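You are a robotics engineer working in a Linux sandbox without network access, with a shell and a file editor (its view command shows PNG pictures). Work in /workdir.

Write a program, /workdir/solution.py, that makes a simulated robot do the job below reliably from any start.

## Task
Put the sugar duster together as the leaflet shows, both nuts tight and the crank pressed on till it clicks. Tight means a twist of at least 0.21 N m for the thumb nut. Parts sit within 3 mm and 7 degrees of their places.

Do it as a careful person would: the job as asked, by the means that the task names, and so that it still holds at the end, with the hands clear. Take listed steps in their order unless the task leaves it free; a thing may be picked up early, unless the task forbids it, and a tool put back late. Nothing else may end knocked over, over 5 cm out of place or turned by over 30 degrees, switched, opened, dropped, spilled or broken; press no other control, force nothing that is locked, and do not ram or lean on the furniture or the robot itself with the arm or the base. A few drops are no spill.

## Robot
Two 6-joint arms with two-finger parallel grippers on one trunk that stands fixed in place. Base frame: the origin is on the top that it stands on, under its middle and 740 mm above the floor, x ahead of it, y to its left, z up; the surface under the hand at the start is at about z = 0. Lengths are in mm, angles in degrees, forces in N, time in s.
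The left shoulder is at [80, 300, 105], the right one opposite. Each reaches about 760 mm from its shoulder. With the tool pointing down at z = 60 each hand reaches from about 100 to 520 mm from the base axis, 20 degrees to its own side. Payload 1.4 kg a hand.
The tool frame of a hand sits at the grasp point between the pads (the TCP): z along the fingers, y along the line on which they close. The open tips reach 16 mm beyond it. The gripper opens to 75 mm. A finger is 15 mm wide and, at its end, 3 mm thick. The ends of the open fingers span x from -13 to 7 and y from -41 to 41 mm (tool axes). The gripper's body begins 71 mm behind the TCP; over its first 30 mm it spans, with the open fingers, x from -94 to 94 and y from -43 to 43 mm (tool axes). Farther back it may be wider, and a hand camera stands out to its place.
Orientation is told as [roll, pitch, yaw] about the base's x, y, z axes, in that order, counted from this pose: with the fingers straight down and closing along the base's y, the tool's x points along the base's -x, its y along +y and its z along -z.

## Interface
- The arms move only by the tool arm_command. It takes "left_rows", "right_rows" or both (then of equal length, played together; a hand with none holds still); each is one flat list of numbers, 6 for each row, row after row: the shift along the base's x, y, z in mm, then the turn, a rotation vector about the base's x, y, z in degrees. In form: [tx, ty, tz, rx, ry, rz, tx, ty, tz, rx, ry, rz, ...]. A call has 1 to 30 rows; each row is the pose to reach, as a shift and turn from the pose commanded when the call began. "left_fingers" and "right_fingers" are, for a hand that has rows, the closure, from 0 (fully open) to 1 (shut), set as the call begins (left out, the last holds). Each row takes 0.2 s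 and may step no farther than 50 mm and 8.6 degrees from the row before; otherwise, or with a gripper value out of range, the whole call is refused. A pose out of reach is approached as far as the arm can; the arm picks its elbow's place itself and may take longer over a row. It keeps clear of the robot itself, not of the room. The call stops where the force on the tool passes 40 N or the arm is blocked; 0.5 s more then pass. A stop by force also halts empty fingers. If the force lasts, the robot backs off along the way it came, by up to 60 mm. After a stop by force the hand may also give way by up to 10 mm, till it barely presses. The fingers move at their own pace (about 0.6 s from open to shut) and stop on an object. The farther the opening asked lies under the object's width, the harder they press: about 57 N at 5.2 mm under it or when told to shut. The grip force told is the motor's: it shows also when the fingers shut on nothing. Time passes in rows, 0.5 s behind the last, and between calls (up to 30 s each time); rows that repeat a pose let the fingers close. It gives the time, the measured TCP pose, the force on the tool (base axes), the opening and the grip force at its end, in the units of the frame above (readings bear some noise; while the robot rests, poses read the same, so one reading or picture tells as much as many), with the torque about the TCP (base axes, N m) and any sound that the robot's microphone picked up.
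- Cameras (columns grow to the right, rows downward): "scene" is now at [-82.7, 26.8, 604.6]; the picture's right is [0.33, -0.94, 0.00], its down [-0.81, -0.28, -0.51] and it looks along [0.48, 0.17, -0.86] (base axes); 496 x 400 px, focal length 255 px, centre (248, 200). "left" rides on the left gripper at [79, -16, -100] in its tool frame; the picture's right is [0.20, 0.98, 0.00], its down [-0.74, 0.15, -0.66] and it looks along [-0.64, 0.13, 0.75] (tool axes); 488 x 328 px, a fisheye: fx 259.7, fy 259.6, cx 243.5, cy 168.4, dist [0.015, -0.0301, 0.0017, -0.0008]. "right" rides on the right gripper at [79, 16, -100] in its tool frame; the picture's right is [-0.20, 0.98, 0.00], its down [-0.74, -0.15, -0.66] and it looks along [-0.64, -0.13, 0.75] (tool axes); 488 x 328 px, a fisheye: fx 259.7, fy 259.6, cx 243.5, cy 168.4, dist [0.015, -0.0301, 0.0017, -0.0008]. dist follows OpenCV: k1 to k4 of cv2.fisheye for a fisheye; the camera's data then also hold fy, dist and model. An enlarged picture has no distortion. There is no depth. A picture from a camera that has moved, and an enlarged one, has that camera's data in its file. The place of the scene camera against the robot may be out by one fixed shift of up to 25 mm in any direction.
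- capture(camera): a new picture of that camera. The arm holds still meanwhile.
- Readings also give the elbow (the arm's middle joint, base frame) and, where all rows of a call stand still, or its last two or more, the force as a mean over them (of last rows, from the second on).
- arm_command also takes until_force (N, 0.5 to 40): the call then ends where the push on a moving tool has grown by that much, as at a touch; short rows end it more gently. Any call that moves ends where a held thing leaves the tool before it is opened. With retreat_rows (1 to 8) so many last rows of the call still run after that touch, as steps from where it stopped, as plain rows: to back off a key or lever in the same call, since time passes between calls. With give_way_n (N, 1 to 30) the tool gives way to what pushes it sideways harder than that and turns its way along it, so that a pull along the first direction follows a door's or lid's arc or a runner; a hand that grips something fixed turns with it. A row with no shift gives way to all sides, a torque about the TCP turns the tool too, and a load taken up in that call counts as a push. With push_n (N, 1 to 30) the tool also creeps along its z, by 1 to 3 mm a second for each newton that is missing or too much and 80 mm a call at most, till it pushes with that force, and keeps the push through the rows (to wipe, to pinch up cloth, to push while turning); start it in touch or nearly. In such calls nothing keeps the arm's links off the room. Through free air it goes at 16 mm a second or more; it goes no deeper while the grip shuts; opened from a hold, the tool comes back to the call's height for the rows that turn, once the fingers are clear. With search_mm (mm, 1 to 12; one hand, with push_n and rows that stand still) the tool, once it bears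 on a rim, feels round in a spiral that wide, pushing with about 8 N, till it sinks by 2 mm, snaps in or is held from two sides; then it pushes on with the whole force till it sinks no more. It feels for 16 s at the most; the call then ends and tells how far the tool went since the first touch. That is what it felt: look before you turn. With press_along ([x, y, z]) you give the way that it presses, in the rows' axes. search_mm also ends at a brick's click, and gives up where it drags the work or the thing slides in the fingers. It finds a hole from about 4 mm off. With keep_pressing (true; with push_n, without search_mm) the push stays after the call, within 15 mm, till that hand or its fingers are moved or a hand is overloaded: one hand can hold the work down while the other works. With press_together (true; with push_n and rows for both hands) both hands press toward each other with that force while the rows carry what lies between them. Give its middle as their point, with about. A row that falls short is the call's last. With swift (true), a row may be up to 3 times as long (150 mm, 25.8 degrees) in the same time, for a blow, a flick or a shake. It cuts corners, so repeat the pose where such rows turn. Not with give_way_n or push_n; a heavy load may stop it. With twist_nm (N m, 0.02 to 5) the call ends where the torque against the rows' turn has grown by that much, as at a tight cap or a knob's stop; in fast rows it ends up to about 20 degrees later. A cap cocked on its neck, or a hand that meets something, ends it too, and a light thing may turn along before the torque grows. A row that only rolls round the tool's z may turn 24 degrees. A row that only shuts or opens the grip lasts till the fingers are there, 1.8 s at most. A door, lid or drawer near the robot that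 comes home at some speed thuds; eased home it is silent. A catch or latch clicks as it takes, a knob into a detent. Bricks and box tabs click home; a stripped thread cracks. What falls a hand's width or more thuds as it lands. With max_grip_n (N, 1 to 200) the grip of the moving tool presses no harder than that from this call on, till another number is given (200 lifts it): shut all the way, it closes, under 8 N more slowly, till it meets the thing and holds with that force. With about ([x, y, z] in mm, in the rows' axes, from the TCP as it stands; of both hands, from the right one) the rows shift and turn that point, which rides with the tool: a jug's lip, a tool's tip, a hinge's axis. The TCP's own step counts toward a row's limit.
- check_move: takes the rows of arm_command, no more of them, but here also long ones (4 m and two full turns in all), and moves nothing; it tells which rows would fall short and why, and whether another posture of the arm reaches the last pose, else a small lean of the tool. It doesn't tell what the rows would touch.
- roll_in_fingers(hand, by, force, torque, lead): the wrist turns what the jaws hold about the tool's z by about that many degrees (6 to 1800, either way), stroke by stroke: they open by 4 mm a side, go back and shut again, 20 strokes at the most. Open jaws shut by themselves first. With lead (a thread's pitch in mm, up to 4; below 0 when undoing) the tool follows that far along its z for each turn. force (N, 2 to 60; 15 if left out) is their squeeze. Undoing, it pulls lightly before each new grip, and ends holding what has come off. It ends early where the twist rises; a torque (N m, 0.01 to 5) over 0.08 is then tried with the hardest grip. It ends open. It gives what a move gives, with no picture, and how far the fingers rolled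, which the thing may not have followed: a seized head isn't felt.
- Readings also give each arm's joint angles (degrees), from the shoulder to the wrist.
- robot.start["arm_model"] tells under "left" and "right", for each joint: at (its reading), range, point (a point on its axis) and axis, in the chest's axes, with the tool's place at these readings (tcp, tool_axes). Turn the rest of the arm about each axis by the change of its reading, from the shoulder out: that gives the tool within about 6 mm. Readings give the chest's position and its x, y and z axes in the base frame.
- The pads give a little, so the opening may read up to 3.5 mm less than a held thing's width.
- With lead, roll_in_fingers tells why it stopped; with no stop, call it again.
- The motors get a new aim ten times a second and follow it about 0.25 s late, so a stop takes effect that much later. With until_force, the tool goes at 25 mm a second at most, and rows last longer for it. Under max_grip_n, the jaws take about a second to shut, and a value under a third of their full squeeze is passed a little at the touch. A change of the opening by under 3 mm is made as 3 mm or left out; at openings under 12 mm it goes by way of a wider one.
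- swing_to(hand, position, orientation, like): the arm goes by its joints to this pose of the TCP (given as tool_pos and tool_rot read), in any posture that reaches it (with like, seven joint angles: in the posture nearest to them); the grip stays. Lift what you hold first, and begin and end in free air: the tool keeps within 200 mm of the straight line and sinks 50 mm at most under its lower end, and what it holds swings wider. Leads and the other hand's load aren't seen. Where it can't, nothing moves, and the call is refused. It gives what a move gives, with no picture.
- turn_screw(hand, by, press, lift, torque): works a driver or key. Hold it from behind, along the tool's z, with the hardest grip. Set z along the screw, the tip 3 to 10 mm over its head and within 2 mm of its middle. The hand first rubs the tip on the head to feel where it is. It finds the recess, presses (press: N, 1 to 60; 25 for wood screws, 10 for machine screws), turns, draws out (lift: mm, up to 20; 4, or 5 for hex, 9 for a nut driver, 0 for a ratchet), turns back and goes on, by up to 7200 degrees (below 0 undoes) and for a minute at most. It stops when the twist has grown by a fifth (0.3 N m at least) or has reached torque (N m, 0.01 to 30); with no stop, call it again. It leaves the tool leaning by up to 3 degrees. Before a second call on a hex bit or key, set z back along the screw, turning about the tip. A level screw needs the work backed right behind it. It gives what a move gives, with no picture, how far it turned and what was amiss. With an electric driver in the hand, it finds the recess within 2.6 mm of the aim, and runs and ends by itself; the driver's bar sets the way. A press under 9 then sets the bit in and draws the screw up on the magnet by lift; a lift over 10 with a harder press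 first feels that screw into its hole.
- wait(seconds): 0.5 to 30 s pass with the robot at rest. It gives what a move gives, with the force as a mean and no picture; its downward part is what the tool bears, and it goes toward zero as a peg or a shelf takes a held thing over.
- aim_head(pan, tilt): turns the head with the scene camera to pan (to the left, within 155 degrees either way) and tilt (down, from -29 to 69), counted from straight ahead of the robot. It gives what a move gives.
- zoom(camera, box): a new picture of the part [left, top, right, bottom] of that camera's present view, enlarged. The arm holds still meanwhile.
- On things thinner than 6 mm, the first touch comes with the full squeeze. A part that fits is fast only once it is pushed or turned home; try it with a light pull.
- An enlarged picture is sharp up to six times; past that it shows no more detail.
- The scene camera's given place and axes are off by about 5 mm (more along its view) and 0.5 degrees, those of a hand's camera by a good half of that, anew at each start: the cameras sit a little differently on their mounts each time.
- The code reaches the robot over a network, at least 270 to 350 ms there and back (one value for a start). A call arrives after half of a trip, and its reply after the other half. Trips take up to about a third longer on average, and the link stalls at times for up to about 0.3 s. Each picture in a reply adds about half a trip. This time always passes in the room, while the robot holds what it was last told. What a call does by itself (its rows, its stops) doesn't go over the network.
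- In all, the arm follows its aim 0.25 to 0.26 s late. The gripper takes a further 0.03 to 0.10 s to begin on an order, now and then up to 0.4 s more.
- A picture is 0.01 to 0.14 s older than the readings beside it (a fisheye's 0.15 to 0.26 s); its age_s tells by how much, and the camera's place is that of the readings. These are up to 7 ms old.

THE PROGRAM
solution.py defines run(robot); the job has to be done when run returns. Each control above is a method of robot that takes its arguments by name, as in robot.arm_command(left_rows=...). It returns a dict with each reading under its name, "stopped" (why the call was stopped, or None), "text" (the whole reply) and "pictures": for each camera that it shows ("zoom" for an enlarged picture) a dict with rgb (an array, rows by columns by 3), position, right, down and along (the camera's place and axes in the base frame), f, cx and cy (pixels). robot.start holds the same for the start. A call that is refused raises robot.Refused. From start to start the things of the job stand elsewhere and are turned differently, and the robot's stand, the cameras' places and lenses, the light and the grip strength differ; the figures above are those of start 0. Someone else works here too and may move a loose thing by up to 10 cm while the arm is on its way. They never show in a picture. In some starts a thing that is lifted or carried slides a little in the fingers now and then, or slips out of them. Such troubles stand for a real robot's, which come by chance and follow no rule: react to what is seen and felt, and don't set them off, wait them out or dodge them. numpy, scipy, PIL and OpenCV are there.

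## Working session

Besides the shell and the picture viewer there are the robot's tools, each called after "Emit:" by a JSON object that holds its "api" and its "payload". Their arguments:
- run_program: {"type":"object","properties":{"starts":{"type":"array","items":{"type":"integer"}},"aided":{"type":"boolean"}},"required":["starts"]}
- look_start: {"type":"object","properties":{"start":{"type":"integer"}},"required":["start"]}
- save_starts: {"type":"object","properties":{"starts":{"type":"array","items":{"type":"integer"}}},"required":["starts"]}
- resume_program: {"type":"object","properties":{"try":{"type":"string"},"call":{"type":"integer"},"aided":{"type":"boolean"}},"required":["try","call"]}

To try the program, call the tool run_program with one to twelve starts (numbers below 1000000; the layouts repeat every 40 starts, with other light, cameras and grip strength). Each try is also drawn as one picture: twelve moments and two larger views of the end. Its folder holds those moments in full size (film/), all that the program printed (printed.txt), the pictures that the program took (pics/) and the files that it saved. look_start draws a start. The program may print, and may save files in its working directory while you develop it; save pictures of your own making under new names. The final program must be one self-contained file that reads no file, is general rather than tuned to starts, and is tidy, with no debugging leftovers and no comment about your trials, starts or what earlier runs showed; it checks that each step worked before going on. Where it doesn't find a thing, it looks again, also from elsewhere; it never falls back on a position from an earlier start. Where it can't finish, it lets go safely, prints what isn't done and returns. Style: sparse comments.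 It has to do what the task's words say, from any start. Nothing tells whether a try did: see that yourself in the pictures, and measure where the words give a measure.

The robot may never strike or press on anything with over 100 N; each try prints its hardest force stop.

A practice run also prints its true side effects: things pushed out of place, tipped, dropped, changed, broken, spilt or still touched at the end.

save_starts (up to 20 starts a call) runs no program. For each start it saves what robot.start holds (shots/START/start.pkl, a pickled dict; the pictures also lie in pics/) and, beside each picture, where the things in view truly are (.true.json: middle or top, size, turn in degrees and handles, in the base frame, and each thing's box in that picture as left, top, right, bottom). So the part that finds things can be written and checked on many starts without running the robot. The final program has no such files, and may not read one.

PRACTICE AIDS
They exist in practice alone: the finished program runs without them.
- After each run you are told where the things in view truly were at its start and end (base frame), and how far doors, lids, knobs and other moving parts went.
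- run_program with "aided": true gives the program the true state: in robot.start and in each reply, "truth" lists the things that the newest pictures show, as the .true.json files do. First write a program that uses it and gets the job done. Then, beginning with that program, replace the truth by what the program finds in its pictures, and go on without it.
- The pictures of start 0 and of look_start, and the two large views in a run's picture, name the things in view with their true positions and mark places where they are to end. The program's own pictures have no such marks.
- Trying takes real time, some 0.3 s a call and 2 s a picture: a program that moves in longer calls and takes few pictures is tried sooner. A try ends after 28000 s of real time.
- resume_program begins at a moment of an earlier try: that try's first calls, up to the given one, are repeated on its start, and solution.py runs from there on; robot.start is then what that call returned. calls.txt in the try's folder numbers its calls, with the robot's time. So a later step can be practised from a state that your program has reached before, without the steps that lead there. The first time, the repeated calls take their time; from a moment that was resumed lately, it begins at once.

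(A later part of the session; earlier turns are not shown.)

```bash
cd /workdir; cat src/i_hands.py src/g_plan.py
```

```text
# ---------------------------------------------------------------- picking up and putting down

TILTS = (15, 8, 22, 0, 27, 31, 35, 39, -8, 43, 45.5, 48, -16, -24, -31)
STEEP_TILTS = (-38, 52, -45, 56, -50, 60)  # for tall parts far away, and to stand up one that lies


@dataclass
class Target:
    """Poses at which a part may end, and those relative to its end that it has to pass."""
    seats: list
    passes: list


@dataclass
class Plan:
    cost: float
    arm: Arm
    grip: Grip
    tool: np.ndarray  # in the frame of the part
    opening: float
    pick_turn: float
    seat: np.ndarray

    def hold(self, thing):
        """The part's pose, turned by its symmetry as the hand is to take it."""
        if thing.tumbled():
            return spun(thing.T, self.pick_turn)
        return upright(*(apply(thing.T, self.grip.at) - self.grip.at), yaw_of(thing.T) + self.pick_turn)


@dataclass
class Load:
    thing: Thing
    plan: Plan
    origin: np.ndarray
    T: np.ndarray  # in the frame of the tool

    def held(self):
        return 2.5 < self.plan.arm.opening < self.plan.grip.width + 1

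    def held_well(self):
        return self.held() and self.plan.arm.opening > self.plan.grip.width - 7


def turns(kind):
    return np.arange(0, 360, kind.symmetry or 15)


def hover_height(thing, grip):
    return thing.box()[:, 2].max() - apply(thing.T, grip.at)[2] + 26


class Hands(Bench):
    def __init__(self, robot):
        super().__init__(robot)
        self.trying, self.failed = None, []  # tool poses of grips

    def plan(self, thing, target, arms, limit=np.inf, staying=0, but=()):
        """The best way for one hand to take the thing to the target, if one costs less than the limit."""
        kind, best, stand = thing.kind, None, self.grounded(thing)
        others = [t for t in self.things() if t is not thing and t not in but]
        for arm, grip, tilt in itertools.product(arms, kind.grips, TILTS + STEEP_TILTS):
            for azimuth in grip.azimuths:
                G = grip.tool(azimuth, tilt)
                cost = grip.price + .12 * abs(tilt - 15) + 1.2 * max(abs(tilt) - 39, 0) + .05 * abs(wrap(azimuth, 180))
                if cost > limit or tilt < 8 and azimuth % 180:
                    continue
                place = stance_costs(arm, [[S @ P @ G for P in target.passes] for S in target.seats],
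                                     (grip.width, min(grip.width + 9, 75)), others)
                cost += place.min()
                for room, price in ((18, 0), (9, 5)):
                    if cost + price >= limit:
                        break
                    opening, up = min(grip.width + room, 75), hover_height(Thing(kind, stand), grip)
                    stances = [[raised(spun(stand, a) @ G, h) for h in (0, up / 2, up)] for a in turns(kind)]
                    pick = stance_costs(arm, stances, (grip.width, opening), others) + cost + price
                    pick += [60 * s[0][2, 1] ** 2 * thing.tumbled() for s in stances]
                    pick += [sum(12 * (norm(logm(inv(T) @ s[0])) < 22) for T in self.failed) for s in stances]
                    pick += staying * np.array([min(norm(logm(inv(arm.tool()) @ s[2])[3:]), 30) for s in stances])
                    if pick.min() < limit:
                        limit = pick.min()
                        best = Plan(limit, arm, grip, G, opening, turns(kind)[pick.argmin()], target.seats[place.argmin()])
        return best

    def spot(self, arm, view, thing, doubt):
        """Corrects a standing thing's pose by the view, and tells whether it is there."""
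        if thing.tumbled():
            match = fit_freely(view, thing, self.covers(arm, [thing]), doubt / 5)
        else:
            cov = spread(doubt, doubt, 1.5, .3, .3, thing.kind.yaw_doubt(doubt))
            match = Fit(view, [(thing.kind.shape, pose())], thing.T, cov, self.covers(arm, [thing])).best()
        log('  spot', thing.kind.name, '%.2f/%d' % (match.share, match.count), logm(inv(thing.T) @ match.T))
        if match.found(.5, 25):
            thing.T = match.T
        return match.found(.5, 25)

    def look_round(self, arm, thing):
        """Corrects the poses of the thing, its neighbours and its tray."""
        view = arm.look(thing.box(45))
        if not self.spot(arm, view, thing, 7) and not self.inspect(arm, thing):
            self.loose.remove(thing)
            raise Trouble(f'the {thing.kind.name} is not where it was seen')
        self.furnish(thing)
        for other in self.loose:
            if other is not thing and norm((other.T - thing.T)[:2, 3]) < other.kind.radius + thing.kind.radius + 45:
                self.spot(arm, view, other, 4)
        for tray in self.trays.values():
            if tray.distance(thing.T[None, :3, 3])[0] < thing.kind.radius + 45:
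                self.see_tray(tray, [view], 3, arm)

    def hover(self, thing, plan):
        up = hover_height(thing, plan.grip)
        self.travel(plan.arm, plan.arm.joints(raised(plan.hold(thing), up) @ plan.tool), opening=plan.opening)

    def close_in(self, thing, plan):
        """Comes down from the hover till the open fingers stand round the thing."""
        arm, kind, G = plan.arm, thing.kind, inv(plan.tool)
        up, weights = hover_height(thing, plan.grip), [.6, .6, .6, .4, .4, .5 if kind.symmetry or thing.tumbled() else .1]
        arm.slide(raised(plan.hold(thing), up - 15) @ plan.tool, 4)
        if not self.spot(arm, arm.look(thing.box(6)), thing, 2):
            raise Trouble(f'the {kind.name} is not where it was seen')
        arm.approach(G, raised(plan.hold(thing), up - 19), weights, 2)
        if up > 30:
            arm.slide(raised(plan.hold(thing), 5) @ plan.tool, 5)
        arm.approach(G, plan.hold(thing), weights)
        log('  at grip', arm.miss(G, plan.hold(thing)))

    def take(self, thing, target, plan):
        """Picks the thing up, by the plan or one that is better after a close look."""
        self.last, self.trying = thing, plan.hold(thing) @ plan.tool
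        self.hover(thing, plan)
        self.look_round(plan.arm, thing)
        plan = self.plan(thing, target, [plan.arm], staying=.2)
        if not plan:
            raise Trouble(f'the {thing.kind.name} cannot be taken as planned')
        arm, kind = plan.arm, thing.kind
        self.trying = plan.hold(thing) @ plan.tool
        log(kind.name, arm.hand, 'cost %.1f' % plan.cost, 'tilt %.0f' % lean_of(plan.tool @ pose(R=DOWN)), plan.opening, arm.reply['time_s'])
        if norm(logm(inv(arm.tool()) @ self.trying)[3:]) > 5 or abs(arm.opening - plan.opening) > 3:
            self.hover(thing, plan)
        self.close_in(thing, plan)
        origin = spun(thing.T, plan.pick_turn)
        twist = yaw_of(inv(origin) @ arm.tool() @ inv(plan.tool)) if kind.flats else 0
        load = Load(thing, plan, origin, inv(arm.tool()) @ spun(origin, twist))
        arm.grip(0, max_grip_n=kind.squeeze)
        log('  opening', arm.opening, plan.grip.width)
        if not load.held_well():
            arm.grip(plan.opening, max_grip_n=200)
            raise Trouble(f'the {kind.name} was not caught')
        self.load = load
        self.loose.remove(thing)
        arm.slide(raised(arm.tool(), 32 if thing.T[2, 3] < 13 else max(32, target.passes[1][2, 3])), 5)
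        self.see_load(2)

    def see_load(self, doubt=1., view=None):
        """Corrects the load's pose in the hand, where it may have slid, even to its very end."""
        load, arm, kind = self.load, self.load.plan.arm, self.load.thing.kind
        thing, squashed = load.thing, np.diag([1 + kind.squash / 2, 1 - kind.squash, 1, 1])
        slid = inv(load.plan.tool) @ pose((0, 0, min(load.plan.grip.at[2] + 10 - kind.height, 0)))
        for doubt, view, T in (doubt, view, load.T), (6, None, load.T), (9, None, slid):
            thing.T = arm.tool() @ T
            if not load.held():
                break
            view, square_set = view or arm.look(thing.box(2 + 3 * doubt)), kind.flats and load.held_well()
            cov = spread(*[1.5 * doubt] * 3, doubt, 1.5 * doubt, .1 if square_set else kind.yaw_doubt(1.5 * doubt))
            match = Fit(view, [(kind.shape, squashed)], thing.T, cov, self.covers(arm, [thing])).best(.7, 5)
            log('  load %.2f/%d' % (match.share, match.count), logm(inv(thing.T) @ match.T))
            if match.share > .55:
                thing.T, load.T = match.T, inv(arm.tool()) @ match.T
                if load.held_well():
                    return
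                break
        raise Trouble(f'the {kind.name} has slipped')

    def let_go(self, thing, plan):
        plan.arm.relax(min(plan.grip.width + 9, 75))
        plan.arm.slide(raised(plan.arm.tool(), hover_height(thing, plan.grip) - 8), 5)

    def free_spots(self, kind):
        """Bare places between the arms, those within easy reach of both first."""
        self.park_idle()
        view, spots = self.head_view(0, 60), []
        for x, y in itertools.product(range(130, 480, 20), range(-260, 261, 20)):
            T = upright(x, y, self.ground_at(upright(x, y, 0)))
            disc = np.vstack([Thing(kind, T).box(border)[::2] for border in np.linspace(-kind.radius, 20, 6)])
            room = min(t.distance(disc + [0, 0, 4]).min() for t in self.things())
            if room > 3 and T[2, 3] < 5 and view.inside(view.pixels(disc)).all():
                cost = max(norm((T - arm.root)[:2, 3]) for arm in self.arms) - 2 * min(room, 20)
                spots.append((cost, T, view.tints(disc)))
        usual = {z: np.median(np.vstack([tints for _, T, tints in spots if T[2, 3] == z]), axis=0)
                 for z in {T[2, 3] for _, T, _ in spots}}
        return [T for _, T, tints in sorted(spots, key=lambda spot: spot[0])
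                if np.mean(norm(tints - usual[T[2, 3]], axis=1) < .1) > .95]

    def can_lift(self, thing, but=()):
        return self.plan(thing, Target([raised(spun(self.grounded(thing), a), 20) for a in turns(thing.kind)], [pose()]), self.arms, but=but)

    def relay(self, thing, target, limit):
        """Sets the thing down where a hand can take it on to the target for less than the limit, if there is a way."""
        kind, tried = thing.kind, []
        for spot in self.free_spots(kind) if self.can_lift(thing) else []:
            if len(tried) > 11 or any(norm((spot - T)[:2, 3]) < 45 for T in tried):
                continue
            tried.append(spot)
            rests = [spun(spot, a) for a in range(0, kind.symmetry or 1, 30)]
            if target:
                rests = [T for T in rests if self.plan(Thing(kind, T), target, self.arms, limit, but=[thing])]
            rest = Target([spun(T, a) for T in rests for a in turns(kind)], [pose(), pose((0, 0, 24))])
            plan = rest.seats and self.plan(thing, rest, self.arms, limit + 30)
            if plan:
                log('relay', kind.name, spot[:3, 3])
                self.take(thing, rest, plan)
                self.put_down(self.load.plan.seat)
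                return True
        return False

    def make_room(self, thing):
        """Moves a neighbour away that keeps the hands from the thing."""
        for other in sorted(self.loose, key=lambda t: thing.distance(t.box()).min()):
            if other is not thing and thing.distance(other.box()).min() < 120 and self.can_lift(thing, [other]):
                if self.relay(other, None, 25):
                    return

    def put_down(self, T):
        load, arm = self.load, self.load.plan.arm
        self.travel(arm, arm.joints(raised(T, 24) @ inv(load.T)))
        try:
            self.see_load()
        except Trouble:
            if not load.held():
                raise
        arm.slide(raised(T, 6) @ inv(load.T), 4)
        arm.approach(load.T, raised(T, 3), [.1, .1, .3, .5, .5, .05], 2)
        arm.slide(raised(T, -3) @ inv(load.T), 2, learn=False)
        log('  put down', arm.miss(load.T, T))
        load.thing.T, self.load = T, None
        self.loose.append(load.thing)
        self.let_go(load.thing, load.plan)
        self.spot(arm, arm.look(load.thing.box(8)), load.thing, 3)

    def set_aside(self):
        """Puts the load back where it came from, or else on a bare place."""
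        load, arm, kind = self.load, self.load.plan.arm, self.load.thing.kind
        stood_free = kind is not COLUMN and load.origin[2, 3] < 13 and lean_of(load.origin) < 6
        for back in [True, False] if stood_free else [False]:
            spots = [load.origin] if back else self.free_spots(kind)[:40]
            rests = [spun(upright(*T[:3, 3], yaw_of(T)), a) for T in spots for a in turns(kind)]
            costs = stance_costs(arm, [[raised(T, h) @ inv(load.T) for h in (1, 24)] for T in rests],
                                 (arm.opening, min(arm.opening + 10, 75)), self.things())
            if np.isfinite(costs).any():
                return self.put_down(rests[costs.argmin()])
        raise Trouble(f'there is no place to put the {kind.name} down')

    def fetch(self, thing, target):
        """Gets the thing into a hand that can bring it to the target."""
        plan = self.plan(thing, target, self.arms)
        awkward = plan and (thing.tumbled() or lean_of(plan.tool @ pose(R=DOWN)) > 50)
        if (not plan or awkward) and self.relay(thing, target, 20 if plan else 40):
            plan = self.plan(thing, target, self.arms)
        if plan:
            return self.take(thing, target, plan)
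        arm = self.nearest_first(thing.middle())[0]
        if self.stand_over(arm, thing.middle()):
            self.look_round(arm, thing)
        if not self.can_lift(thing):
            self.make_room(thing)
        raise Trouble(f'no hand can take the {thing.kind.name} to its place')


# ---------------------------------------------------------------- keeping clear

def finger_points():
    top, points = finger(1), []
    for k in np.linspace(0, 2, 15):
        i = min(int(k ** 1.5 / 2 ** .5), 1)
        ring = top[4 * i:4 * i + 4] + (k ** 1.5 / 2 ** .5 - i) * (top[4 * i + 4:4 * i + 8] - top[4 * i:4 * i + 4])
        for a, b in ((0, 2), (1, 3)):
            points += list(np.linspace(ring[a], ring[b], 2 + int(norm(ring[a] - ring[b]) / 14)))
    return np.array(points)


FINGER_POINTS = finger_points()
HAND_BALLS = np.array([(x, y, -78, 23) for x in (-80, -56, -32, -8) for y in (-28, 0, 28)]
                      + [(-44, 0, -115, 36), (-44, 0, -160, 40), (-82, 0, -105, 22)])
CAMERA_BALLS = np.array([(86, -17, -109, 23)] + [(x, -12, -115, 13) for x in (-5, 15, 35, 55)])
RISES = [(0, 0), (-4, -2), (-2, -8), (-8, -4), (0, -18), (-14, -5), (-12, -14), (0, -35), (-24, -4), (-24, -18),
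         (-12, -35), (-40, 0), (-40, -20)]  # of shoulder and elbow
PEDESTAL = Hull(np.r_[corners(24, 110, 0), corners(24, 110, 56), corners(54, 54, 62)])


def hand_balls(arm, T, opening, load=None):
    """The hand at this pose, and the points of its load, as rows of centre and radius."""
    fingers = np.c_[FINGER_POINTS + [0, opening / 2, 0], np.zeros(len(FINGER_POINTS))]
    hand = [fingers, fingers * [1, -1, 1, 1], HAND_BALLS, CAMERA_BALLS * [1, arm.side, 1, 1]]
    hand = np.vstack(hand if load is None else hand + [np.c_[load, np.zeros(len(load))]])
    return np.c_[apply(T, hand[:, :3]), hand[:, 3]]


def link_balls(arm, q):
    _, P, hinges = arm.chain(q + arm.errors[:6])
    centres = [*np.linspace(P[2], P[3], 6), P[4] + 62 * arm.side * hinges[4] + .3 * (P[3] - P[4])]
    return np.c_[centres + arm.errors[6:9], np.full(len(centres), 50)]


def balls(arm, q, opening, load=None):
    return np.r_[hand_balls(arm, arm.tool(q), opening, load), link_balls(arm, q)]


def own_gap(arm, q, opening):
    """How much nearer to its upper arm and to either shoulder the robot would let the hand come."""
    if q[2] < 115 and q[0] < 55:
        return 99
    T, P, _ = arm.chain(q)
    hand, along = hand_balls(arm, T, opening), (P[2] - P[1]) / 264
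    side = np.array([1, np.sign(T[1, 3]) * arm.side, 1])
    C = hand[:, :3] - P[1]
    gaps = [norm(hand[:, :3] * side - P[1], axis=1) - 49, PEDESTAL.distance(hand[:, :3] * side - arm.root[:3, 3]),
            norm(C - np.outer(np.clip(C @ along, 0, 264), along), axis=1) - 40]
    return (gaps - .7 * hand[:, 3]).min()


def clearances(sets, things, most=20):
    """The least distance of each set of balls to the table and to each of the things."""
    B = np.array(sets)
    flat = B.reshape(-1, 4)
    gaps = np.full((len(things) + 1, len(flat)), float(most))
    gaps[0] = np.minimum(flat[:, 2] - flat[:, 3], most)
    for gap, thing in zip(gaps[1:], things):
        box = thing.box()
        low, high = box.min(0) - most, box.max(0) + most
        near = np.flatnonzero(((flat[:, :3] + flat[:, 3:] > low) & (flat[:, :3] - flat[:, 3:] < high)).all(1))
        if len(near):
            gap[near] = np.minimum(thing.distance(flat[near, :3]) - flat[near, 3], most)
    return gaps.reshape(len(gaps), *B.shape[:2]).min(2).T


def stance_costs(arm, stances, openings, things):
    """What speaks against each stance: tool poses to pass through, with the fingers working at the first."""
    costs = np.full(len(stances), np.inf)
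    joints = [[arm.joints(T, exact=False) for T in stance] for stance in stances]
    leeway = np.array([min(arm.leeway(q) for q in qs) for qs in joints])
    own = np.array([min(own_gap(arm, q, openings[1]) for q in qs) if spare > 3 else 0 for qs, spare in zip(joints, leeway)])
    able = np.flatnonzero(own > 7)
    if len(able):
        sweep = np.linspace(*openings, 4)[:-1]
        gaps = clearances([np.vstack([hand_balls(arm, T, openings[1]) for T in stances[i]]
                                     + [hand_balls(arm, stances[i][0], opening) for opening in sweep]
                                     + [link_balls(arm, joints[i][0])]) for i in able], things)
        first = np.array([joints[i][0] for i in able])
        costs[able] = (np.where(gaps.min(1) > .8, .25 * (np.maximum(8 - gaps, 0) ** 2).sum(1), np.inf)
                       + .08 * np.maximum(14 - leeway[able], 0) ** 2 + .08 * np.maximum(22 - own[able], 0) ** 2
                       + .03 * np.abs(first[:, 4] - 90) + .01 * np.abs(first[:, 5]))
    return costs


def steps(a, b):
    n = int(np.ceil(np.abs((b - a) / [3.5, 3.5, 4, 6, 6, 8]).max()))
    return list(np.linspace(a, b, n + 1)[1:])


def route(arm, start, goal, things, opening, load=None, wanted=16):
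    """Joint angles from the start to the goal that rise no more than the things ask for, or None."""
    options = []
    for shoulder, elbow in RISES:
        rise = np.array([0, shoulder, elbow, -shoulder - elbow, 0, 0])
        high = [np.clip(q + rise, np.minimum(LOWEST + 4, q), np.maximum(HIGHEST - 4, q)) for q in (start, goal)]
        for way in high, [high[0], goal], [start, high[1]]:
            stops, path = [start, *way, goal], [start]
            for a, b in zip(stops, stops[1:]):
                path += steps(a, b)
            gaps = np.c_[clearances([balls(arm, q, opening, load) for q in path], things),
                         [(own_gap(arm, q, opening) - 4, 10 * arm.leeway(q)) for q in path]]
            easing = np.outer(np.arange(len(path)) - 1, [2.5] * (len(things) + 1) + [0, 0]) - 1
            needed = np.minimum(wanted, np.minimum(gaps[0] + easing, gaps[-1] + easing[::-1]))
            slack = (gaps - needed)[1:-1].min(initial=99)
            if (gaps[1:-1] >= np.minimum(gaps[0] - 1, 0)).all():
                if slack >= 0:
                    return path[1:]
                options.append((slack, path[1:]))
    return max(options, key=lambda option: option[0], default=(0, None))[1]
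```

```bash
cd /workdir; cat src/j_job.py
```

```text
# ---------------------------------------------------------------- the job

@dataclass
class Step:
    """A part's seat in the base's frame, and its gates: heights over the seat at which it has to meet another part."""
    kind: Kind
    x: float
    z: float
    gates: dict

    def clear(self):
        return max(self.gates) + 14


STEPS = [Step(RING, 0, 14, {24: BASE}), Step(PAN, 0, 23, {15: BASE}), Step(GRID, 0, 27, {20: PAN}),
         Step(COLUMN, -SPAN, 14, {30: BASE}), Step(COLUMN, SPAN, 14, {30: BASE}), Step(BRIDGE, 0, 119, {19: COLUMN}),
         Step(NUT, -SPAN, 129, {9: COLUMN}), Step(NUT, SPAN, 129, {9: COLUMN}),
         Step(COLLAR, 0, 113, {16: BRIDGE}), Step(TUBE, 0, 132, {11: COLLAR}), Step(CUP, 0, 138, {46: TUBE}),
         Step(PADDLE, 0, 142, {51: CUP}), Step(LID, 0, 187, {44: CUP, 6: CUP}),
         Step(BUSH, 0, 193, {38: PADDLE, 10: LID}), Step(CRANK, 0, 220, {11: BUSH})]
SEAT_HEIGHTS = {step.kind: step.z for step in STEPS}
SHAKES = ((1.2, 1.4), (1.8, 2), (2.8, 2.6))  # force and size
FEELERS = [(0, 0, 0)] * 2 + [(1.3, 0, .5), (-1.1, .8, -.5), (.4, -1.2, -.5), (.4, 1.2, .5), (-1.1, -.8, .5), (0, 0, -.8)]
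FIRST_TURN, CATCH = 60, 6  # a nut is started with this turn, this high over its seat
TIGHT, WRIST_FRICTION = .33, .09  # N m
WARY = 6  # small steps without resistance before a nut is run on freely
NUT_GRIP = Grip((0, 0, 4.5), 28)
DRAW = 46


class Job(Hands):
    def __init__(self, robot):
        super().__init__(robot)
        self.done, self.placing, self.clicked = 0, None, False

    def see_base(self, arm, view):
        """Corrects the assembly's pose by the base's own edges, since the parts on it have some play."""
        level = upright(*self.base.T[:3, 3], yaw_of(self.base.T))
        match = Fit(view, [(BASE.shape, pose())], level, spread(2, 2, 1, .25, .25, .5), self.covers(arm, [self.base])).best()
        log('  base %.2f/%d' % (match.share, match.count), logm(inv(level) @ match.T))
        if match.share > .55 and match.count > 50:
            self.move_assembly(match.T)

    def see_assembly(self, arm, doubt):
        """Corrects the assembly's pose to what the hand camera sees from here."""
        view = arm.look(np.vstack([apply(self.base.T, corners(125, 75, 14)), self.built[-1].box()]), .05)
        level = upright(*self.base.T[:2, 3], 0, yaw_of(self.base.T))
        cov = spread(doubt, doubt, 1.2, .25, .25, .4 * doubt)
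        match = Fit(view, self.assembly(), level, cov, self.covers(arm, self.built)).best()
        log('  assembly %.2f/%d' % (match.share, match.count), logm(inv(level) @ match.T))
        if match.share < .45:
            raise Trouble('the base is not where it was seen')
        self.move_assembly(match.T)
        self.see_base(arm, view)

    def see_part(self, arm, view, thing, doubt):
        """Corrects the pose of a part on the assembly, if it is there."""
        cov = spread(doubt, doubt, .2 + .3 * doubt, .3 * doubt, .3 * doubt, thing.kind.yaw_doubt(.3 * doubt))
        match = Fit(view, [(thing.kind.shape, pose())], thing.T, cov, self.covers(arm, [thing])).best()
        log('  %s %.2f/%d' % (thing.kind.name, match.share, match.count), logm(inv(thing.T) @ match.T))
        if match.found():
            thing.T = match.T
        return match

    def covered_socket(self):
        """The place along the base of a socket that has something lying on it."""
        view, match = self.head_on_base()
        plate = np.median(view.tints(apply(match.T, np.vstack([square(h, 14) for h in (30, 60)]))), axis=0)
        for x in -SPAN, SPAN:
            rim = np.vstack([square(h, 44) for h in (10, 11, 12)]) + [x, 0, 0]
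            share = np.mean(norm(view.tints(apply(match.T, rim)) - plate, axis=1) > .25)
            log('  socket', x, 'covered %.3f' % share, '%.2f/%d' % (match.share, match.count))
            if match.share > .6 and share > .025:
                return x

    def draw_base(self, x):
        """Takes the base by the socket at x and draws it that way, as straight as there is room for."""
        others, rim = [t for t in self.things() if t is not self.base], square(1, 6) * [125, 75, 1]
        ways = {angle: self.base.T[:3, :3] @ turn(2, angle)[:, 0] * np.sign(x) for angle in (0, 20, -20, 40, -40)}
        room = {angle: min(t.distance(apply(self.base.T, rim) + DRAW * way).min() for t in others)
                for angle, way in ways.items()}
        way = ways[max(ways, key=lambda angle: min(room[angle], 8) - abs(angle) / 20)]
        options = []
        for arm, azimuth, tilt in itertools.product(self.arms, range(0, 360, 90), TILTS):
            G = Grip((x, 0, 28), 28).tool(azimuth, tilt)
            stance = [pose(shift) @ self.base.T @ G for shift in (0 * way, (0, 0, 42), DRAW * way)]
            options.append((stance_costs(arm, [stance], (28, 48), others)[0] + .12 * abs(tilt - 15), arm, G))
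        cost, arm, G = min(options, key=lambda option: option[0])
        log('draw', arm.hand, cost, room, way)
        if np.isinf(cost):
            return
        self.travel(arm, arm.joints(raised(self.base.T, 42) @ G), opening=48)
        self.see_assembly(arm, 3)
        arm.slide(raised(self.base.T, 5) @ G, 5)
        arm.approach(inv(G), self.base.T, [.3, .3, .3, .4, .4, .5], 2)
        arm.grip(0, max_grip_n=200)
        start, drawn, force = arm.tool(), 0, 3
        while 22 < arm.opening < 29 and drawn < DRAW - 3 and force < 16:
            T = pose(way * min(drawn + 8, DRAW)) @ start
            arm.send([arm.aim_for(arm.joints(T)) + arm.lead(T[:3, 3], force, way)] * 3)
            before, drawn = drawn, way @ (arm.tool() @ pose(TIP) - start @ pose(TIP))[:3, 3]
            force += drawn < before + 3
            log('  drawn %.1f' % drawn, force, logm(inv(T) @ arm.tool()), arm.force, arm.opening)
        arm.relax(48)
        self.move_assembly(pose(way * drawn) @ self.base.T)
        arm.slide(raised(arm.tool(), 40), 5)
        self.see_assembly(arm, 6)

    def uncover(self):
        """Draws the base out from under what lies on one of its sockets."""
        for _ in range(2):
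            x = self.covered_socket()
            if not x:
                return
            self.draw_base(-x)

    def bearers(self, step, gate):
        things = [t for t in self.built if t.kind is step.gates[gate]]
        if step.kind is NUT:
            return [min(things, key=lambda t: norm(t.T[:3, 3] - apply(self.base.T, [step.x, 0, 0])))]
        return [t for t in things if t is not self.base]

    def seat(self, step, gate=None):
        """Where the part is to end, going by the parts that it meets at the gate."""
        seat, bearers = self.base.T @ pose((step.x, 0, step.z)), self.bearers(step, gate or min(step.gates))
        if bearers:
            tops = np.array([apply(inv(seat) @ t.T, [0, 0, t.kind.height]) for t in bearers])
            yaw = wrap(np.degrees(np.arctan2(*(tops[1] - tops[0])[1::-1])), 180) if len(tops) == 2 else 0
            seat = seat @ upright(*tops.mean(0)[:2], 0, yaw)
        return seat

    def sight_seat(self, step, gate, wide):
        load, arm = self.load, self.load.plan.arm
        load.thing.T = arm.tool() @ load.T
        if wide:
            self.see_assembly(arm, 3)
        mouth = Thing(step.kind, raised(self.seat(step, gate), gate - 15))
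        view = arm.look(np.r_[load.thing.box(3), mouth.box(3 + 8 * (step.kind is COLUMN))], .03)
        self.see_load(1, view)
        if step.kind is COLUMN:
            self.see_base(arm, view)
        for thing in self.bearers(step, gate):
            if not self.see_part(arm, view, thing, 1).found():
                match = self.see_part(arm, view, thing, 2.5)
                if match.share < .35 and match.count > 100:
                    raise Trouble(f'the {thing.kind.name} is not where it was put')

    def height(self, goal):
        return -self.load.plan.arm.miss(self.load.T, goal)[2]

    def push(self, goal, force, shake=0):
        """Bears down on the load where it is."""
        arm = self.load.plan.arm
        way = np.sign(arm.rates(goal[:3, 3])[2]) * [0, -1, -1, 0, 0, 0]
        aim = arm.aim_for(arm.joints(raised(goal, self.height(goal)) @ inv(self.load.T)), way)
        arm.shake(aim + arm.lead(goal[:3, 3], force), shake)

    def sink(self, goal, aim, enough):
        """Lowers the load along the goal's axis toward the aim, shaking it where it sticks. Tells if it gets low enough."""
        arm, lowest, stalls = self.load.plan.arm, self.height(goal), 0
        while True:
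            start = self.height(goal)
            stage = aim if start - aim < 11 else start - 8
            arm.slide(raised(goal, stage) @ inv(self.load.T), 3, learn=False)
            reached = self.height(goal)
            log('  sink to', enough, 'at %.2f' % reached, arm.miss(self.load.T, goal), arm.force)
            if stage == aim and reached < enough:
                return True
            if reached < lowest - 3:
                lowest, stalls = reached, 0
            if stage == aim or reached > start - 3:
                if stalls == len(SHAKES):
                    return False
                self.push(goal, *SHAKES[stalls])
                log('  pushed', SHAKES[stalls], arm.miss(self.load.T, goal), arm.force)
                stalls += 1

    def bed(self, goal):
        """Sinks the load onto its seat, and looks whether it has got there and not just slid in the fingers."""
        for _ in range(2):
            if not self.sink(goal, -4, 2.5):
                break
            with suppress(Trouble):
                self.see_load()
            if self.height(goal) < 3.5:
                return True
        return False

    def cross(self, goal, gate, next_gate):
        """One try at the gate, and on down to just over the next one or to the seat."""
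        load, arm, kind = self.load, self.load.plan.arm, self.load.thing.kind
        inside, yaw = gate - (1.8 if kind is NUT else 3.5), 1.7 if kind is BRIDGE else .5 if kind.symmetry else .1
        arm.line_up(load.T, raised(goal, gate - .7), [1, 1, .25, .4, .4, yaw])
        arm.dip(load.T, raised(goal, gate - 5))
        log('  dip', arm.miss(load.T, raised(goal, gate)), arm.force)
        if self.height(goal) > inside and not self.sink(goal, gate - 6, inside):
            return False
        if next_gate:
            return self.sink(goal, next_gate + 9, next_gate + 14)
        return kind in (NUT, CRANK) or self.bed(goal)

    def enter(self, step):
        """Brings the load over its seat and through the gates, feeling a little to the sides where it fails."""
        load, arm, gates = self.load, self.load.plan.arm, list(step.gates)
        yaw = yaw_of(inv(self.seat(step)) @ load.plan.seat)
        self.travel(arm, arm.joints(raised(load.plan.seat, step.clear() + 2) @ inv(load.T)))
        self.sight_seat(step, gates[0], True)
        for gate, next_gate in itertools.zip_longest(gates, gates[1:]):
            for attempt, (x, y, twist) in enumerate(FEELERS):
                arm.slide(raised(spun(self.seat(step, gate), yaw), gate + 11) @ inv(load.T), 4)
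                self.sight_seat(step, gate, attempt > 0 and step.kind in (RING, PAN))
                goal = self.seat(step, gate) @ upright(x, y, 0, yaw + twist)
                if self.cross(goal, gate, next_gate):
                    break
                arm.slide(raised(goal, max(self.height(goal), gate - 4) + 10) @ inv(load.T), 3, learn=False)
            else:
                raise Trouble(f'the {step.kind.name} does not go in')
        return goal

    def arc(self, arm, nut, G):
        """The widest range of turns round the nut that the hand can make."""
        angles, others = np.arange(-180, 360, 6), [t for t in self.things() if t is not nut]
        joints = [[arm.joints(raised(spun(nut.T, a), h) @ G, exact=False) for h in (-7, 22)] for a in angles]
        free = np.array([all(arm.leeway(q) > 7 and own_gap(arm, q, 42) > 12 for q in qs) for qs in joints])
        if free.any():
            free[free] = clearances([hand_balls(arm, spun(nut.T, a) @ G, 40) for a in angles[free]], others).min(1) > 8
        runs = [list(run) for ok, run in itertools.groupby(range(len(angles)), free.__getitem__) if ok]
        return angles[max(runs, key=len, default=[0])]

    def stroke(self, arm, T, G, start, end, force=0, pace=7, **options):
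        n = 1 + int(abs(end - start) / pace)
        path = [arm.joints(spun(T, a) @ G) + arm.lead(T[:3, 3], force) for a in np.linspace(start, end, n + 1)[1:]]
        arm.follow(path, learn=False, **options)

    def drive(self, arm, T, G, angle, last, wary):
        """One stroke with the nut in the fingers, in small steps while wary. Gives the last twist and wariness."""
        twist = 0
        while angle > last and twist < TIGHT:
            if wary:
                self.stroke(arm, T, G, angle, angle - 3, hold=2)
                angle, twist = angle - 3, arm.torque[2] - WRIST_FRICTION
                wary = WARY if twist > .1 else wary - 1
                log('  a %.0f' % angle, arm.miss(inv(G), spun(T, angle)), arm.torque, arm.opening, arm.reply['time_s'])
                continue
            try:
                self.stroke(arm, T, G, angle, last, twist_nm=.12)
                angle = last
            except Trouble:
                if 'torque' not in arm.stop:
                    raise
                reached = last + (yaw_of(inv(spun(T, last - 20)) @ arm.tool() @ inv(G)) % 360 - 20)
                angle, wary = min(angle, reached), WARY
        return twist, wary

    def tighten(self, nut):
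        """Runs the nut down, stroke by stroke, till the twist has risen far enough."""
        options = [(arm, NUT_GRIP.tool(0, tilt)) for arm in self.arms for tilt in TILTS]
        arcs = [self.arc(arm, nut, G) for arm, G in options]
        best = np.argmax([len(arc) - 4 * parked(arm) for arc, (arm, _) in zip(arcs, options)])
        (arm, G), first, last = options[best], arcs[best][-1], arcs[best][0]
        log('tighten', arm.hand, lean_of(G @ pose(R=DOWN)), first, last)
        if first - last < 30:
            raise Trouble('no hand can turn the nut')
        yaw, wary = yaw_of(nut.T), 0
        self.travel(arm, arm.joints(raised(spun(nut.T, first), 22) @ G), opening=42)
        for count in range(3600 // (first - last)):
            if count % 5 == 0:
                if not self.spot(arm, arm.look(nut.box(8)), nut, 2.5):
                    raise Trouble('the nut is not where it was seen')
                nut.T = upright(*nut.T[:3, 3], yaw)
                arm.slide(spun(nut.T, first) @ G, 4, learn=count == 0)
            arm.grip(0, max_grip_n=200)
            if not 22 < arm.opening < 29:
                raise Trouble('the nut was not caught')
            twist, wary = self.drive(arm, nut.T, G, first, last, wary)
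            log('  stroke', count, arm.miss(inv(G), spun(nut.T, last)), arm.torque, arm.opening, arm.reply['time_s'])
            arm.relax(40)
            if twist >= TIGHT:
                return arm.slide(raised(arm.tool(), 22), 5, learn=False)
            nut.T = raised(nut.T, (last - first) / 360 * (not wary))
            self.stroke(arm, nut.T, G, last, first)
        raise Trouble('the nut does not get tight')

    def press(self, goal):
        """Presses the crank on, harder and harder, till it clicks."""
        load, arm = self.load, self.load.plan.arm
        for force in range(8, 34, 3):
            self.push(goal, force)
            log('  press', force, arm.miss(load.T, goal), arm.force, arm.opening)
            self.clicked = 'snap' in arm.reply['text'] or 'click' in arm.reply['text']
            if self.clicked:
                break
        arm.send([arm.aim_for(arm.q)] * 3)

    def hopper_errors(self, lid, crank):
        """How far the lid is off the base's axis and the crank off its line, as both hands see it from above."""
        offsets = []
        for arm in self.arms:
            if self.stand_over(arm, apply(self.base.T, [0, 0, 90])):
                self.see_assembly(arm, 2)
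                for thing in lid, crank:
                    T = inv(self.base.T) @ thing.T
                    thing.T = self.base.T @ upright(*T[:2, 3], SEAT_HEIGHTS[thing.kind], yaw_of(T))
                self.see_part(arm, arm.look(crank.box(5)), crank, 3)
                if self.see_part(arm, arm.look(lid.box(12)), lid, 2).found():
                    offsets.append(apply(inv(self.base.T) @ lid.T, [0, 0, 16]) * [1, 1, 0])
        log('  OFFSETS', *offsets, wrap(yaw_of(inv(self.base.T) @ crank.T), 180))
        if not offsets:
            raise Trouble('the lid is not where it was seen')
        return np.mean(offsets, axis=0), wrap(yaw_of(inv(self.base.T) @ crank.T), 180)

    def shift_hopper(self, lid, crank, plan, shift, twist):
        """Takes the crank's hub, turns it by the twist and pushes it sideways till the lid has made the shift."""
        arm, push = plan.arm, np.zeros(3)
        self.hover(crank, plan)
        self.close_in(crank, plan)
        if not self.see_part(arm, arm.look(lid.box(8)), lid, 2).found():
            raise Trouble('the lid is not where it was seen')
        goal, hub = lid.T[:3, 3] + shift, arm.tool() @ inv(plan.tool)
        hub = upright(*crank.T[:2, 3], hub[2, 3] + 1, yaw_of(hub) + twist)
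        arm.grip(0, max_grip_n=200)
        self.stroke(arm, hub, plan.tool, -twist, 0, pace=3)
        aim, crank.T = arm.aim_for(arm.joints(pose(shift) @ hub @ plan.tool)), spun(crank.T, twist)
        for _ in range(12):
            if not self.see_part(arm, arm.look(lid.box(8)), lid, 1.5).found():
                break
            miss = (goal - lid.T[:3, 3]) * [1, 1, 0]
            log('  centre', miss, push, arm.miss(inv(plan.tool), pose(shift) @ hub))
            if norm(miss) < .6 or norm(push) > 4:
                break
            push += .3 * miss / max(1, norm(miss) / 2)
            arm.shake(aim + arm.lead(hub[:3, 3], 1, push), 1)
        self.let_go(crank, plan)

    def centre_hopper(self):
        """Takes up the play of the stacked parts, so that they stand over the middle of the base."""
        lid, crank = (next(t for t in self.built if t.kind is kind) for kind in (LID, CRANK))
        offset, twist = self.hopper_errors(lid, crank)
        for rounds in range(4):
            if norm(offset) < 1.4 + .2 * rounds and abs(twist) < 4:
                return
            crank.T = self.base.T @ upright(*offset[:2], SEAT_HEIGHTS[CRANK], yaw_of(inv(self.base.T) @ crank.T))
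            for turn_by in np.clip(-twist, -25, 25), 0:
                plan = self.plan(crank, Target([crank.T], [pose(), upright(0, 0, 0, turn_by)]), self.arms)
                if plan:
                    self.shift_hopper(lid, crank, plan, -self.base.T[:3, :3] @ offset, turn_by)
                    offset, twist = self.hopper_errors(lid, crank)
                    break
        if norm(offset) > 2.5:
            raise Trouble('the hopper does not stand over the middle of the base')

    def target(self, step):
        seats = [spun(self.seat(step), a) for a in (turns(step.kind) if step.kind is not CRANK else (0, 180))]
        passes = [pose(), pose((0, 0, step.clear()))]
        return Target(seats, passes + [upright(0, 0, CATCH, -FIRST_TURN - 5)] * (step.kind is NUT))

    def see_stuck(self, arm, thing, step):
        """Looks for a part that may stand askew somewhere on its way into the seat."""
        top = max(step.gates)
        view = arm.look(np.r_[thing.box(12), thing.box(12) + [0, 0, top]])
        cov = spread(5, 5, top / 2.5, 7, 7, thing.kind.yaw_doubt(3))
        match = Fit(view, [(thing.kind.shape, pose())], raised(thing.T, top / 2), cov, self.covers(arm, [thing])).best(.7, 8)
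        log('  stuck %.2f/%d' % (match.share, match.count), logm(inv(thing.T) @ match.T))
        if match.found(.6):
            thing.T = match.T
        return match.found(.6)

    def sits(self, thing, step, height, slack):
        """Looks whether the part sits at its place, a second time from above if it does not seem to."""
        seat, busy = pose((step.x, 0, step.z + height)), [arm for arm in self.arms if not parked(arm)]
        for i, arm in enumerate(busy + self.nearest_first(thing.T[:3, 3])[:1]):
            if i < len(busy) or self.stand_over(arm, thing.T[:3, 3] * [1, 1, .6]):
                self.see_assembly(arm, 2)
                found = self.see_part(arm, arm.look(thing.box(8)), thing, 3).found() or self.see_stuck(arm, thing, step)
                off = inv(self.base.T @ seat) @ thing.T
                log('  PLACED', logm(off))
                if found and off[2, 3] < slack and norm(off[:2, 3]) < 7 and lean_of(off) < 3:
                    thing.T = self.base.T @ seat @ upright(*off[:2, 3], 0, yaw_of(off))
                    return True
        return False

    def place(self, step):
        kind, seat, rest = step.kind, self.seat(step), CATCH * (step.kind is NUT)
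        if self.built[-1] is self.placing:
            return
        thing = min((t for t in self.loose if t.kind is kind), key=lambda t: norm((t.T - seat)[:3, 3]), default=None)
        if not thing:
            self.placing = Thing(kind, raised(seat, rest))
            if not self.sits(self.placing, step, rest, 2):
                raise Trouble(f'the {kind.name} was not found')
            return self.built.append(self.placing)
        self.fetch(thing, self.target(step))
        load, goal = self.load, self.enter(step)
        if kind is NUT:
            self.stroke(load.plan.arm, raised(goal, rest), inv(load.T), 0, -FIRST_TURN, force=3)
        if kind is CRANK:
            self.press(goal)
        thing.T, self.load, self.placing = raised(goal, rest), None, thing
        self.built.append(thing)
        self.let_go(thing, load.plan)

    def fit(self, step):
        """Puts a part in its place, anew if it does not sit there."""
        nut = step.kind is NUT
        for _ in range(3):
            self.placing = None
            self.attempt(self.place, step)
            if self.attempt(self.sits, self.placing, step, CATCH * nut, 4 if nut else 2) or self.clicked:
                break
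            log('TROUBLE', 'does not sit', step.kind.name)
            self.loose.append(self.built.pop())
        else:
            raise Trouble(f'the {step.kind.name} does not sit in its place')
        if nut:
            self.attempt(self.tighten, self.placing)
            if not self.attempt(self.sits, self.placing, step, 0, 2.5):
                raise Trouble('the thumb nut is tight before it is down')

    def back_off(self, arm):
        """Lifts the hand straight out of where it is, as far as the arm reaches."""
        T = arm.tool()
        heights = [h for h in range(10, 70, 10) if arm.leeway(arm.joints(raised(T, h))) > 3]
        if heights and not parked(arm):
            arm.slide(raised(T, heights[-1]), 5, learn=False)

    def free_hands(self):
        if self.load and not self.load.held():
            self.last.T, self.load = self.load.plan.arm.tool() @ self.load.T, None
        for arm in self.arms:
            if not self.load and arm.reply[arm.hand + '_grasp_force'] > 3:
                arm.relax(min(arm.opening + 9, 75))
            self.back_off(arm)
        if self.load:
            with suppress(Trouble):
                self.see_load(2)
            self.set_aside()

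    def recover(self):
        """Empties and clears the hands, and brings what is known of the table up to date."""
        self.tries += 1
        if self.trying is not None:
            self.failed.append(self.trying)
        self.trying = None
        self.free_hands()
        self.follow_base()
        top, step = self.built[-1], STEPS[len(self.built) - 2]
        if top.kind not in (BASE, NUT) and top is not self.placing and not self.sits(top, step, 0, 3):
            self.loose.append(self.built.pop())
            raise Setback
        if self.missing():
            self.look_again((self.last or self.base).T[:3, 3])

    def attempt(self, action, *arguments):
        for tries in itertools.count():
            try:
                if tries:
                    self.recover()
                return action(*arguments)
            except (Trouble, self.robot.Refused) as trouble:
                log('TROUBLE', trouble, max(a.reply['time_s'] for a in self.arms))
                if tries == 5:
                    raise
                print(f'Trying again, as {trouble}.')

    def assemble(self):
        if len(self.built) == 1:
            self.attempt(self.uncover)
            log('DONE', 'uncover')
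        for _ in range(len(STEPS) + 8):
            self.done = len(self.built) - 1
            if self.done == len(STEPS):
                return self.attempt(self.centre_hopper)
            with suppress(Setback):
                self.fit(STEPS[self.done])
                log('DONE', STEPS[self.done].kind.name)
            self.trying, self.failed = None, []
        raise Trouble('parts keep coming out of their places')

    def leave(self):
        """Puts down what is held and takes the hands clear."""
        for _ in range(3):
            try:
                if self.load or self.done < len(STEPS):
                    self.free_hands()
                return self.park_idle()
            except (Trouble, self.robot.Refused) as trouble:
                print(f'While clearing the hands: {trouble}.')


def run(robot):
    job = Job(robot)
    try:
        job.survey()
        job.assemble()
        print('The sugar duster is put together.')
    except (Trouble, robot.Refused) as trouble:
        undone = [step.kind.name for step in STEPS[job.done:]] or ['centring the hopper']
        print(f'Stopped, as {trouble}. Not done: {", ".join(undone)}.')
    job.leave()
```

```bash
cd /workdir; cat src/c_vision.py; sed -n '/^RING/,$p' src/d_parts.py | head -120; ls runs/045_start4/pics | tail -25
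```

```text
# ---------------------------------------------------------------- fitting shapes to pictures

class View:
    """A pinhole picture, taken from the camera pose T."""

    def __init__(self, picture, T):
        self.rgb, self.f, self.T = np.asarray(picture['rgb']), picture['f'], T
        self.centre = np.array([picture['cx'], picture['cy']]) - .5
        self.size = np.array(self.rgb.shape[1::-1])
        self.image = cv2.GaussianBlur(self.rgb.astype(np.float32), (0, 0), .8)
        self.gx = cv2.Sobel(self.image, -1, 1, 0, scale=1 / 8)
        self.gy = cv2.Sobel(self.image, -1, 0, 1, scale=1 / 8)
        self.maps, self.colours = None, None

    def pixels(self, P):
        C = (P - self.T[:3, 3]) @ self.T[:3, :3]
        return C[..., :2] / np.maximum(C[..., 2:], 1) * self.f + self.centre

    def ground(self, u, z):
        rays = np.c_[(u - self.centre) / self.f, np.ones(len(u))] @ self.T[:3, :3].T
        return self.T[:3, 3] + rays * (z - self.T[2, 3]) / np.minimum(rays[:, 2:], -1e-6)

    def inside(self, u, border=3):
        return ((u > border) & (u < self.size - 1 - border)).all(-1)

    def across(self, P, D):
        u = self.pixels(P)
        t = self.pixels(P + .05 * D) - u
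        return u, np.c_[-t[:, 1], t[:, 0]] / (norm(t, axis=1)[:, None] + 1e-12)

    def lookup(self, table, u, outside, *layer):
        shown = self.inside(u, 0)
        u = np.where(shown[..., None], u + .5, 0).astype(int)
        return np.where(shown, table[(*layer, u[..., 1], u[..., 0])], outside)

    def directions(self, P, D):
        n = self.across(P, D)[1]
        return np.round(np.arctan2(n[:, 1], n[:, 0]) * 8 / np.pi).astype(int) % 8

    def painted(self, colour):
        if self.colours is None:
            r, g, b = np.log(self.image + 8).transpose(2, 0, 1)
            red, yellow = (r - g > .5) & (b - g < .3), (b - g < -.42) & (r - g <= .5) & (r - g > -.1)
            plain, light = ~red & ~yellow & (r - g > -.17) & (b - g < .3), g - np.median(g)
            self.colours = dict(red=red, yellow=yellow, plain=plain, dark=plain & (light < -.2), pale=plain & (light > 0))
        return self.colours[colour]

    def tints(self, P):
        """The colours at these points, with little weight on their brightness."""
        u = np.clip(self.pixels(P) + .5, 0, self.size - 1).astype(int)
        r, g, b = np.log(self.image[u[:, 1], u[:, 0]] + 8).T
        return np.c_[r - g, b - g, .1 * g]

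    def edge_maps(self):
        """Distance to the nearest edge, for each of eight edge directions."""
        if self.maps is None:
            angle, strength = slopes(self.gx, self.gy)
            dx, dy = ((16 * strength * f(angle)).astype(np.int16) for f in (np.cos, np.sin))
            edge = cv2.Canny(dx, dy, 30, 60, L2gradient=True) > 0
            alike = [edge & (np.abs(np.cos(angle - k * np.pi / 8)) > .94) for k in range(8)]
            self.maps = np.array([cv2.distanceTransform((~a).astype(np.uint8), cv2.DIST_L2, 3) for a in alike])
        return self.maps

    def edges_near(self, u, n, reach):
        """Offsets along n and strengths of the three best edges at each point."""
        steps = np.arange(-reach - 1, reach + 1.01, .5)
        X, Y = ((u[:, i, None] + n[:, i, None] * steps).astype(np.float32) for i in (0, 1))
        gx, gy = (cv2.remap(g, X, Y, cv2.INTER_CUBIC) for g in (self.gx, self.gy))
        nx, ny = n[:, 0, None, None], n[:, 1, None, None]
        a, along = np.sqrt(((gx * nx + gy * ny) ** 2).mean(2)), np.sqrt(((gy * nx - gx * ny) ** 2).mean(2))
        m = a[:, 1:-1]
        peak = np.where((m > a[:, :-2]) & (m >= a[:, 2:]) & (m > 1.2) & (along[:, 1:-1] < .5 * m + .3), m, 0)
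        i, k = np.arange(len(u))[:, None], np.argsort(-peak, axis=1)[:, :3]
        bend = np.minimum(a[i, k] - 2 * a[i, k + 1] + a[i, k + 2], -1e-6)
        return np.where(peak[i, k] > 0, steps[k + 1] + .25 * (a[i, k] - a[i, k + 2]) / bend, 1e3), peak[i, k]


def slopes(gx, gy):
    xx, yy, xy = (gx * gx).mean(2), (gy * gy).mean(2), (gx * gy).mean(2)
    return .5 * np.arctan2(2 * xy, xx - yy), np.sqrt((xx + yy) / 2 + np.hypot((xx - yy) / 2, xy))


@dataclass
class Match:
    T: np.ndarray
    share: float = 0.
    count: int = 0
    information: np.ndarray = None

    def found(self, share=.5, count=30):
        return self.share > share and self.count > count


class Fit:
    """Finds the pose T of a rigid group of (shape, pose in the group) behind (shape, world pose) covers."""

    def __init__(self, view, group, T, cov, covers=()):
        self.view, self.group, self.prior, self.cov, self.covers = view, group, T, cov, list(covers)
        self.weight = inv(cov)

    def visible(self, T, spacing):
        eye = self.view.T[:3, 3]
        step = spacing * norm(eye - T[:3, 3]) / self.view.f
        parts = [(shape.outline(apply(inv(T @ S), eye), step), S) for shape, S in self.group]
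        P = np.vstack([apply(S, p) for (p, _), S in parts])
        D = np.vstack([d @ S[:3, :3].T for (_, d), S in parts])
        W = apply(T, P)
        keep = np.flatnonzero(self.view.inside(self.view.pixels(W)))
        for shape, S in [(shape, T @ S) for shape, S in self.group] + self.covers:
            S = inv(S)
            keep = keep[~shape.hides(apply(S, eye), apply(S, W[keep]))]
        return P[keep], D[keep]

    def search(self, seed):
        T, view, rng = self.prior, self.view, np.random.default_rng(seed)
        P, D = self.visible(T, 5)
        if len(P) < 12:
            return T
        some = rng.permutation(len(P))[:160]
        P, D = P[some], D[some]
        way = view.directions(apply(T, P), D @ T[:3, :3].T)
        best, cov = np.zeros((1, 6)), self.cov
        for cap in (24, 14, 9, 6, 4, 3):
            X = np.r_[best, rng.multivariate_normal(best[:10].mean(0), cov, 1200 if len(best) == 1 else 400)]
            R = T[:3, :3] @ Rotation.from_rotvec(X[:, 3:], degrees=True).as_matrix()
            u = view.pixels(P @ R.transpose(0, 2, 1) + apply(T, X[:, :3])[:, None])
            miss = np.minimum(view.lookup(view.edge_maps(), u, .7 * cap, way) / cap, 1)
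            best = X[np.argsort(miss.mean(1) + .002 * ((X @ self.weight) * X).sum(1))[:24]]
            cov = 1.3 * np.cov(best.T) + 1e-3 * self.cov
        return T @ expm(best[0])

    def refine(self, T):
        view = self.view
        slack = max(1, .25 * view.f / norm(view.T[:3, 3] - T[:3, 3]))
        for reach, sigma in ((6, 3), (4, 1.5), (3, .8 * slack), (1 + slack, .6 * slack)):
            P, D = self.visible(T, 4)
            if len(P) < 12:
                return Match(T)
            u, n = view.across(apply(T, P), D @ T[:3, :3].T)
            offsets, strengths = view.edges_near(u, n, reach)
            rows = np.arange(len(P))
            for _ in range(4):
                E = offsets - ((view.pixels(apply(T, P)) - u) * n).sum(1)[:, None]
                W = np.minimum(strengths / 6, 1) / (1 + (E / sigma) ** 2) ** 2
                e, w = E[rows, W.argmax(1)], .2 * W.max(1)
                S = inv(view.T) @ T
                C = apply(S, P)
                g = np.c_[n, -(n * C[:, :2]).sum(1) / C[:, 2]] * view.f / C[:, 2:] @ S[:3, :3]
                J = np.c_[g, np.radians(np.cross(P, g))]
                H = (J.T * w) @ J
                T = T @ expm(np.linalg.solve(H + self.weight, (J.T * w) @ e + self.weight @ logm(inv(T) @ self.prior)))
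        return Match(T, np.mean(np.abs(e) < slack), len(P), H)

    def best(self, enough=.75, tries=3):
        found = []
        for seed in range(tries):
            found.append(self.refine(self.search(seed)))
            if found[-1].share > enough:
                break
        return max(found, key=lambda match: match.share * min(match.count, 40))


RING = Kind('bearing ring', ring_shape(), 16, 9, dabs('pale', 11, 9), [Grip((0, 0, 1.5), 32)])
PAN = Kind('catch pan', pan_shape(), 66, 24, dabs('plain', 35, 4), [Grip((0, 0, 7), 20)])
GRID = Kind('wire grid', grid_shape(), 57, 26, dabs('red', 13.5, 26), [Grip((0, 0, 11), 32)])
COLUMN = Kind('column', column_shape(), 12, 124, dabs('plain', 4, 70), [Grip((0, 0, 78), 16)], 90, flats=True)
BRIDGE = Kind('bridge', bridge_shape(), 113, 10, dabs('red', 27, 10) + [('red', corners(80, 7, 10))],
              [Grip((0, 0, -1), 64, askew(0, 20, 33, 43)), Grip((0, 0, 2), 64, askew(0, 20, 33, 43), 4)], 180)
NUT = Kind('thumb nut', nut_shape(), 14, 14, dabs('yellow', 9, 14), [Grip((0, 0, 2.5), 28)])
COLLAR = Kind('spout collar', collar_shape(), 28, 30, dabs('dark', 25, 28), [Grip((0, 0, 19.5), 56)])
TUBE = Kind('hopper tube', tube_shape(), 24, 52, dabs('plain', 22.5, 52), [Grip((0, 0, 28), 48)])
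CUP = Kind('sieve cup', cup_shape(), 27, 55, dabs('yellow', 22, 55), [Grip((0, 0, 47), 54)], squeeze=20, squash=.02)
PADDLE = Kind('paddle', paddle_shape(), 17, 89, dabs('plain', 2, 40), [Grip((0, 0, 60), 8, (0, -15, 15, 30))], 60)
LID = Kind('lid', lid_shape(), 27, 16, dabs('red', 18, 16), [Grip((0, 0, 9), 54)])
BUSH = Kind('bush', bush_shape(), 12, 20, dabs('yellow', 8.5, 20), [Grip((0, 0, 13), 24)])
CRANK = Kind('crank', crank_shape(), 53, 30, dabs('dark', 6, 17) + dabs('red', 3, 24, (46, 0)),
             [Grip((0, 0, 3), 22, askew(0, 14, ends=(0, 180))), Grip((0, 0, 9), 22, askew(28, 40, ends=(0, 180)), 2),
              Grip((0, 0, 9.5), 22, askew(55, 75, ends=(0, 180)), 9)], 360, swivel=9)

HOLDER = Kind('holder', Shape().box(14.5, 14.5, 0, 20, bore=9).loop(corners(14.5, 14.5, 0)), 21, 20, [], symmetry=90)
HOPPER_TRAY = Kind('hopper tray', tray_shape(160, 135).solid(block(17, 4, 0, 12, (118, 70))).solid(
    block(17, 4, 0, 12, (118, -70))), 210, 13, [], symmetry=180)
PAN_TRAY = Kind('pan tray', tray_shape(160, 145), 216, 13, [], symmetry=180)
TRAY_SIZES = {HOPPER_TRAY: (160, 135), PAN_TRAY: (160, 145)}
ROOM = Kind('room', room_shape(), 2000, 900, [])
POST = Kind('post', Shape().tube(54, 0, 70).tube(44, 0, 700), 50, 700, [])
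SHOULDER = Kind('shoulder', Shape().tube(52, 0, 150).solid(block(38, 102, 0, 21)), 110, 150, [])


123_zoom.png
124_zoom.json
124_zoom.png
125_zoom.json
125_zoom.png
130_zoom.json
130_zoom.png
134_zoom.json
134_zoom.png
135_zoom.json
135_zoom.png
140_zoom.json
140_zoom.png
143_zoom.json
143_zoom.png
145_zoom.json
145_zoom.png
146_zoom.json
146_zoom.png
150_zoom.json
150_zoom.png
153_zoom.json
153_zoom.png
154_zoom.json
154_zoom.png
```

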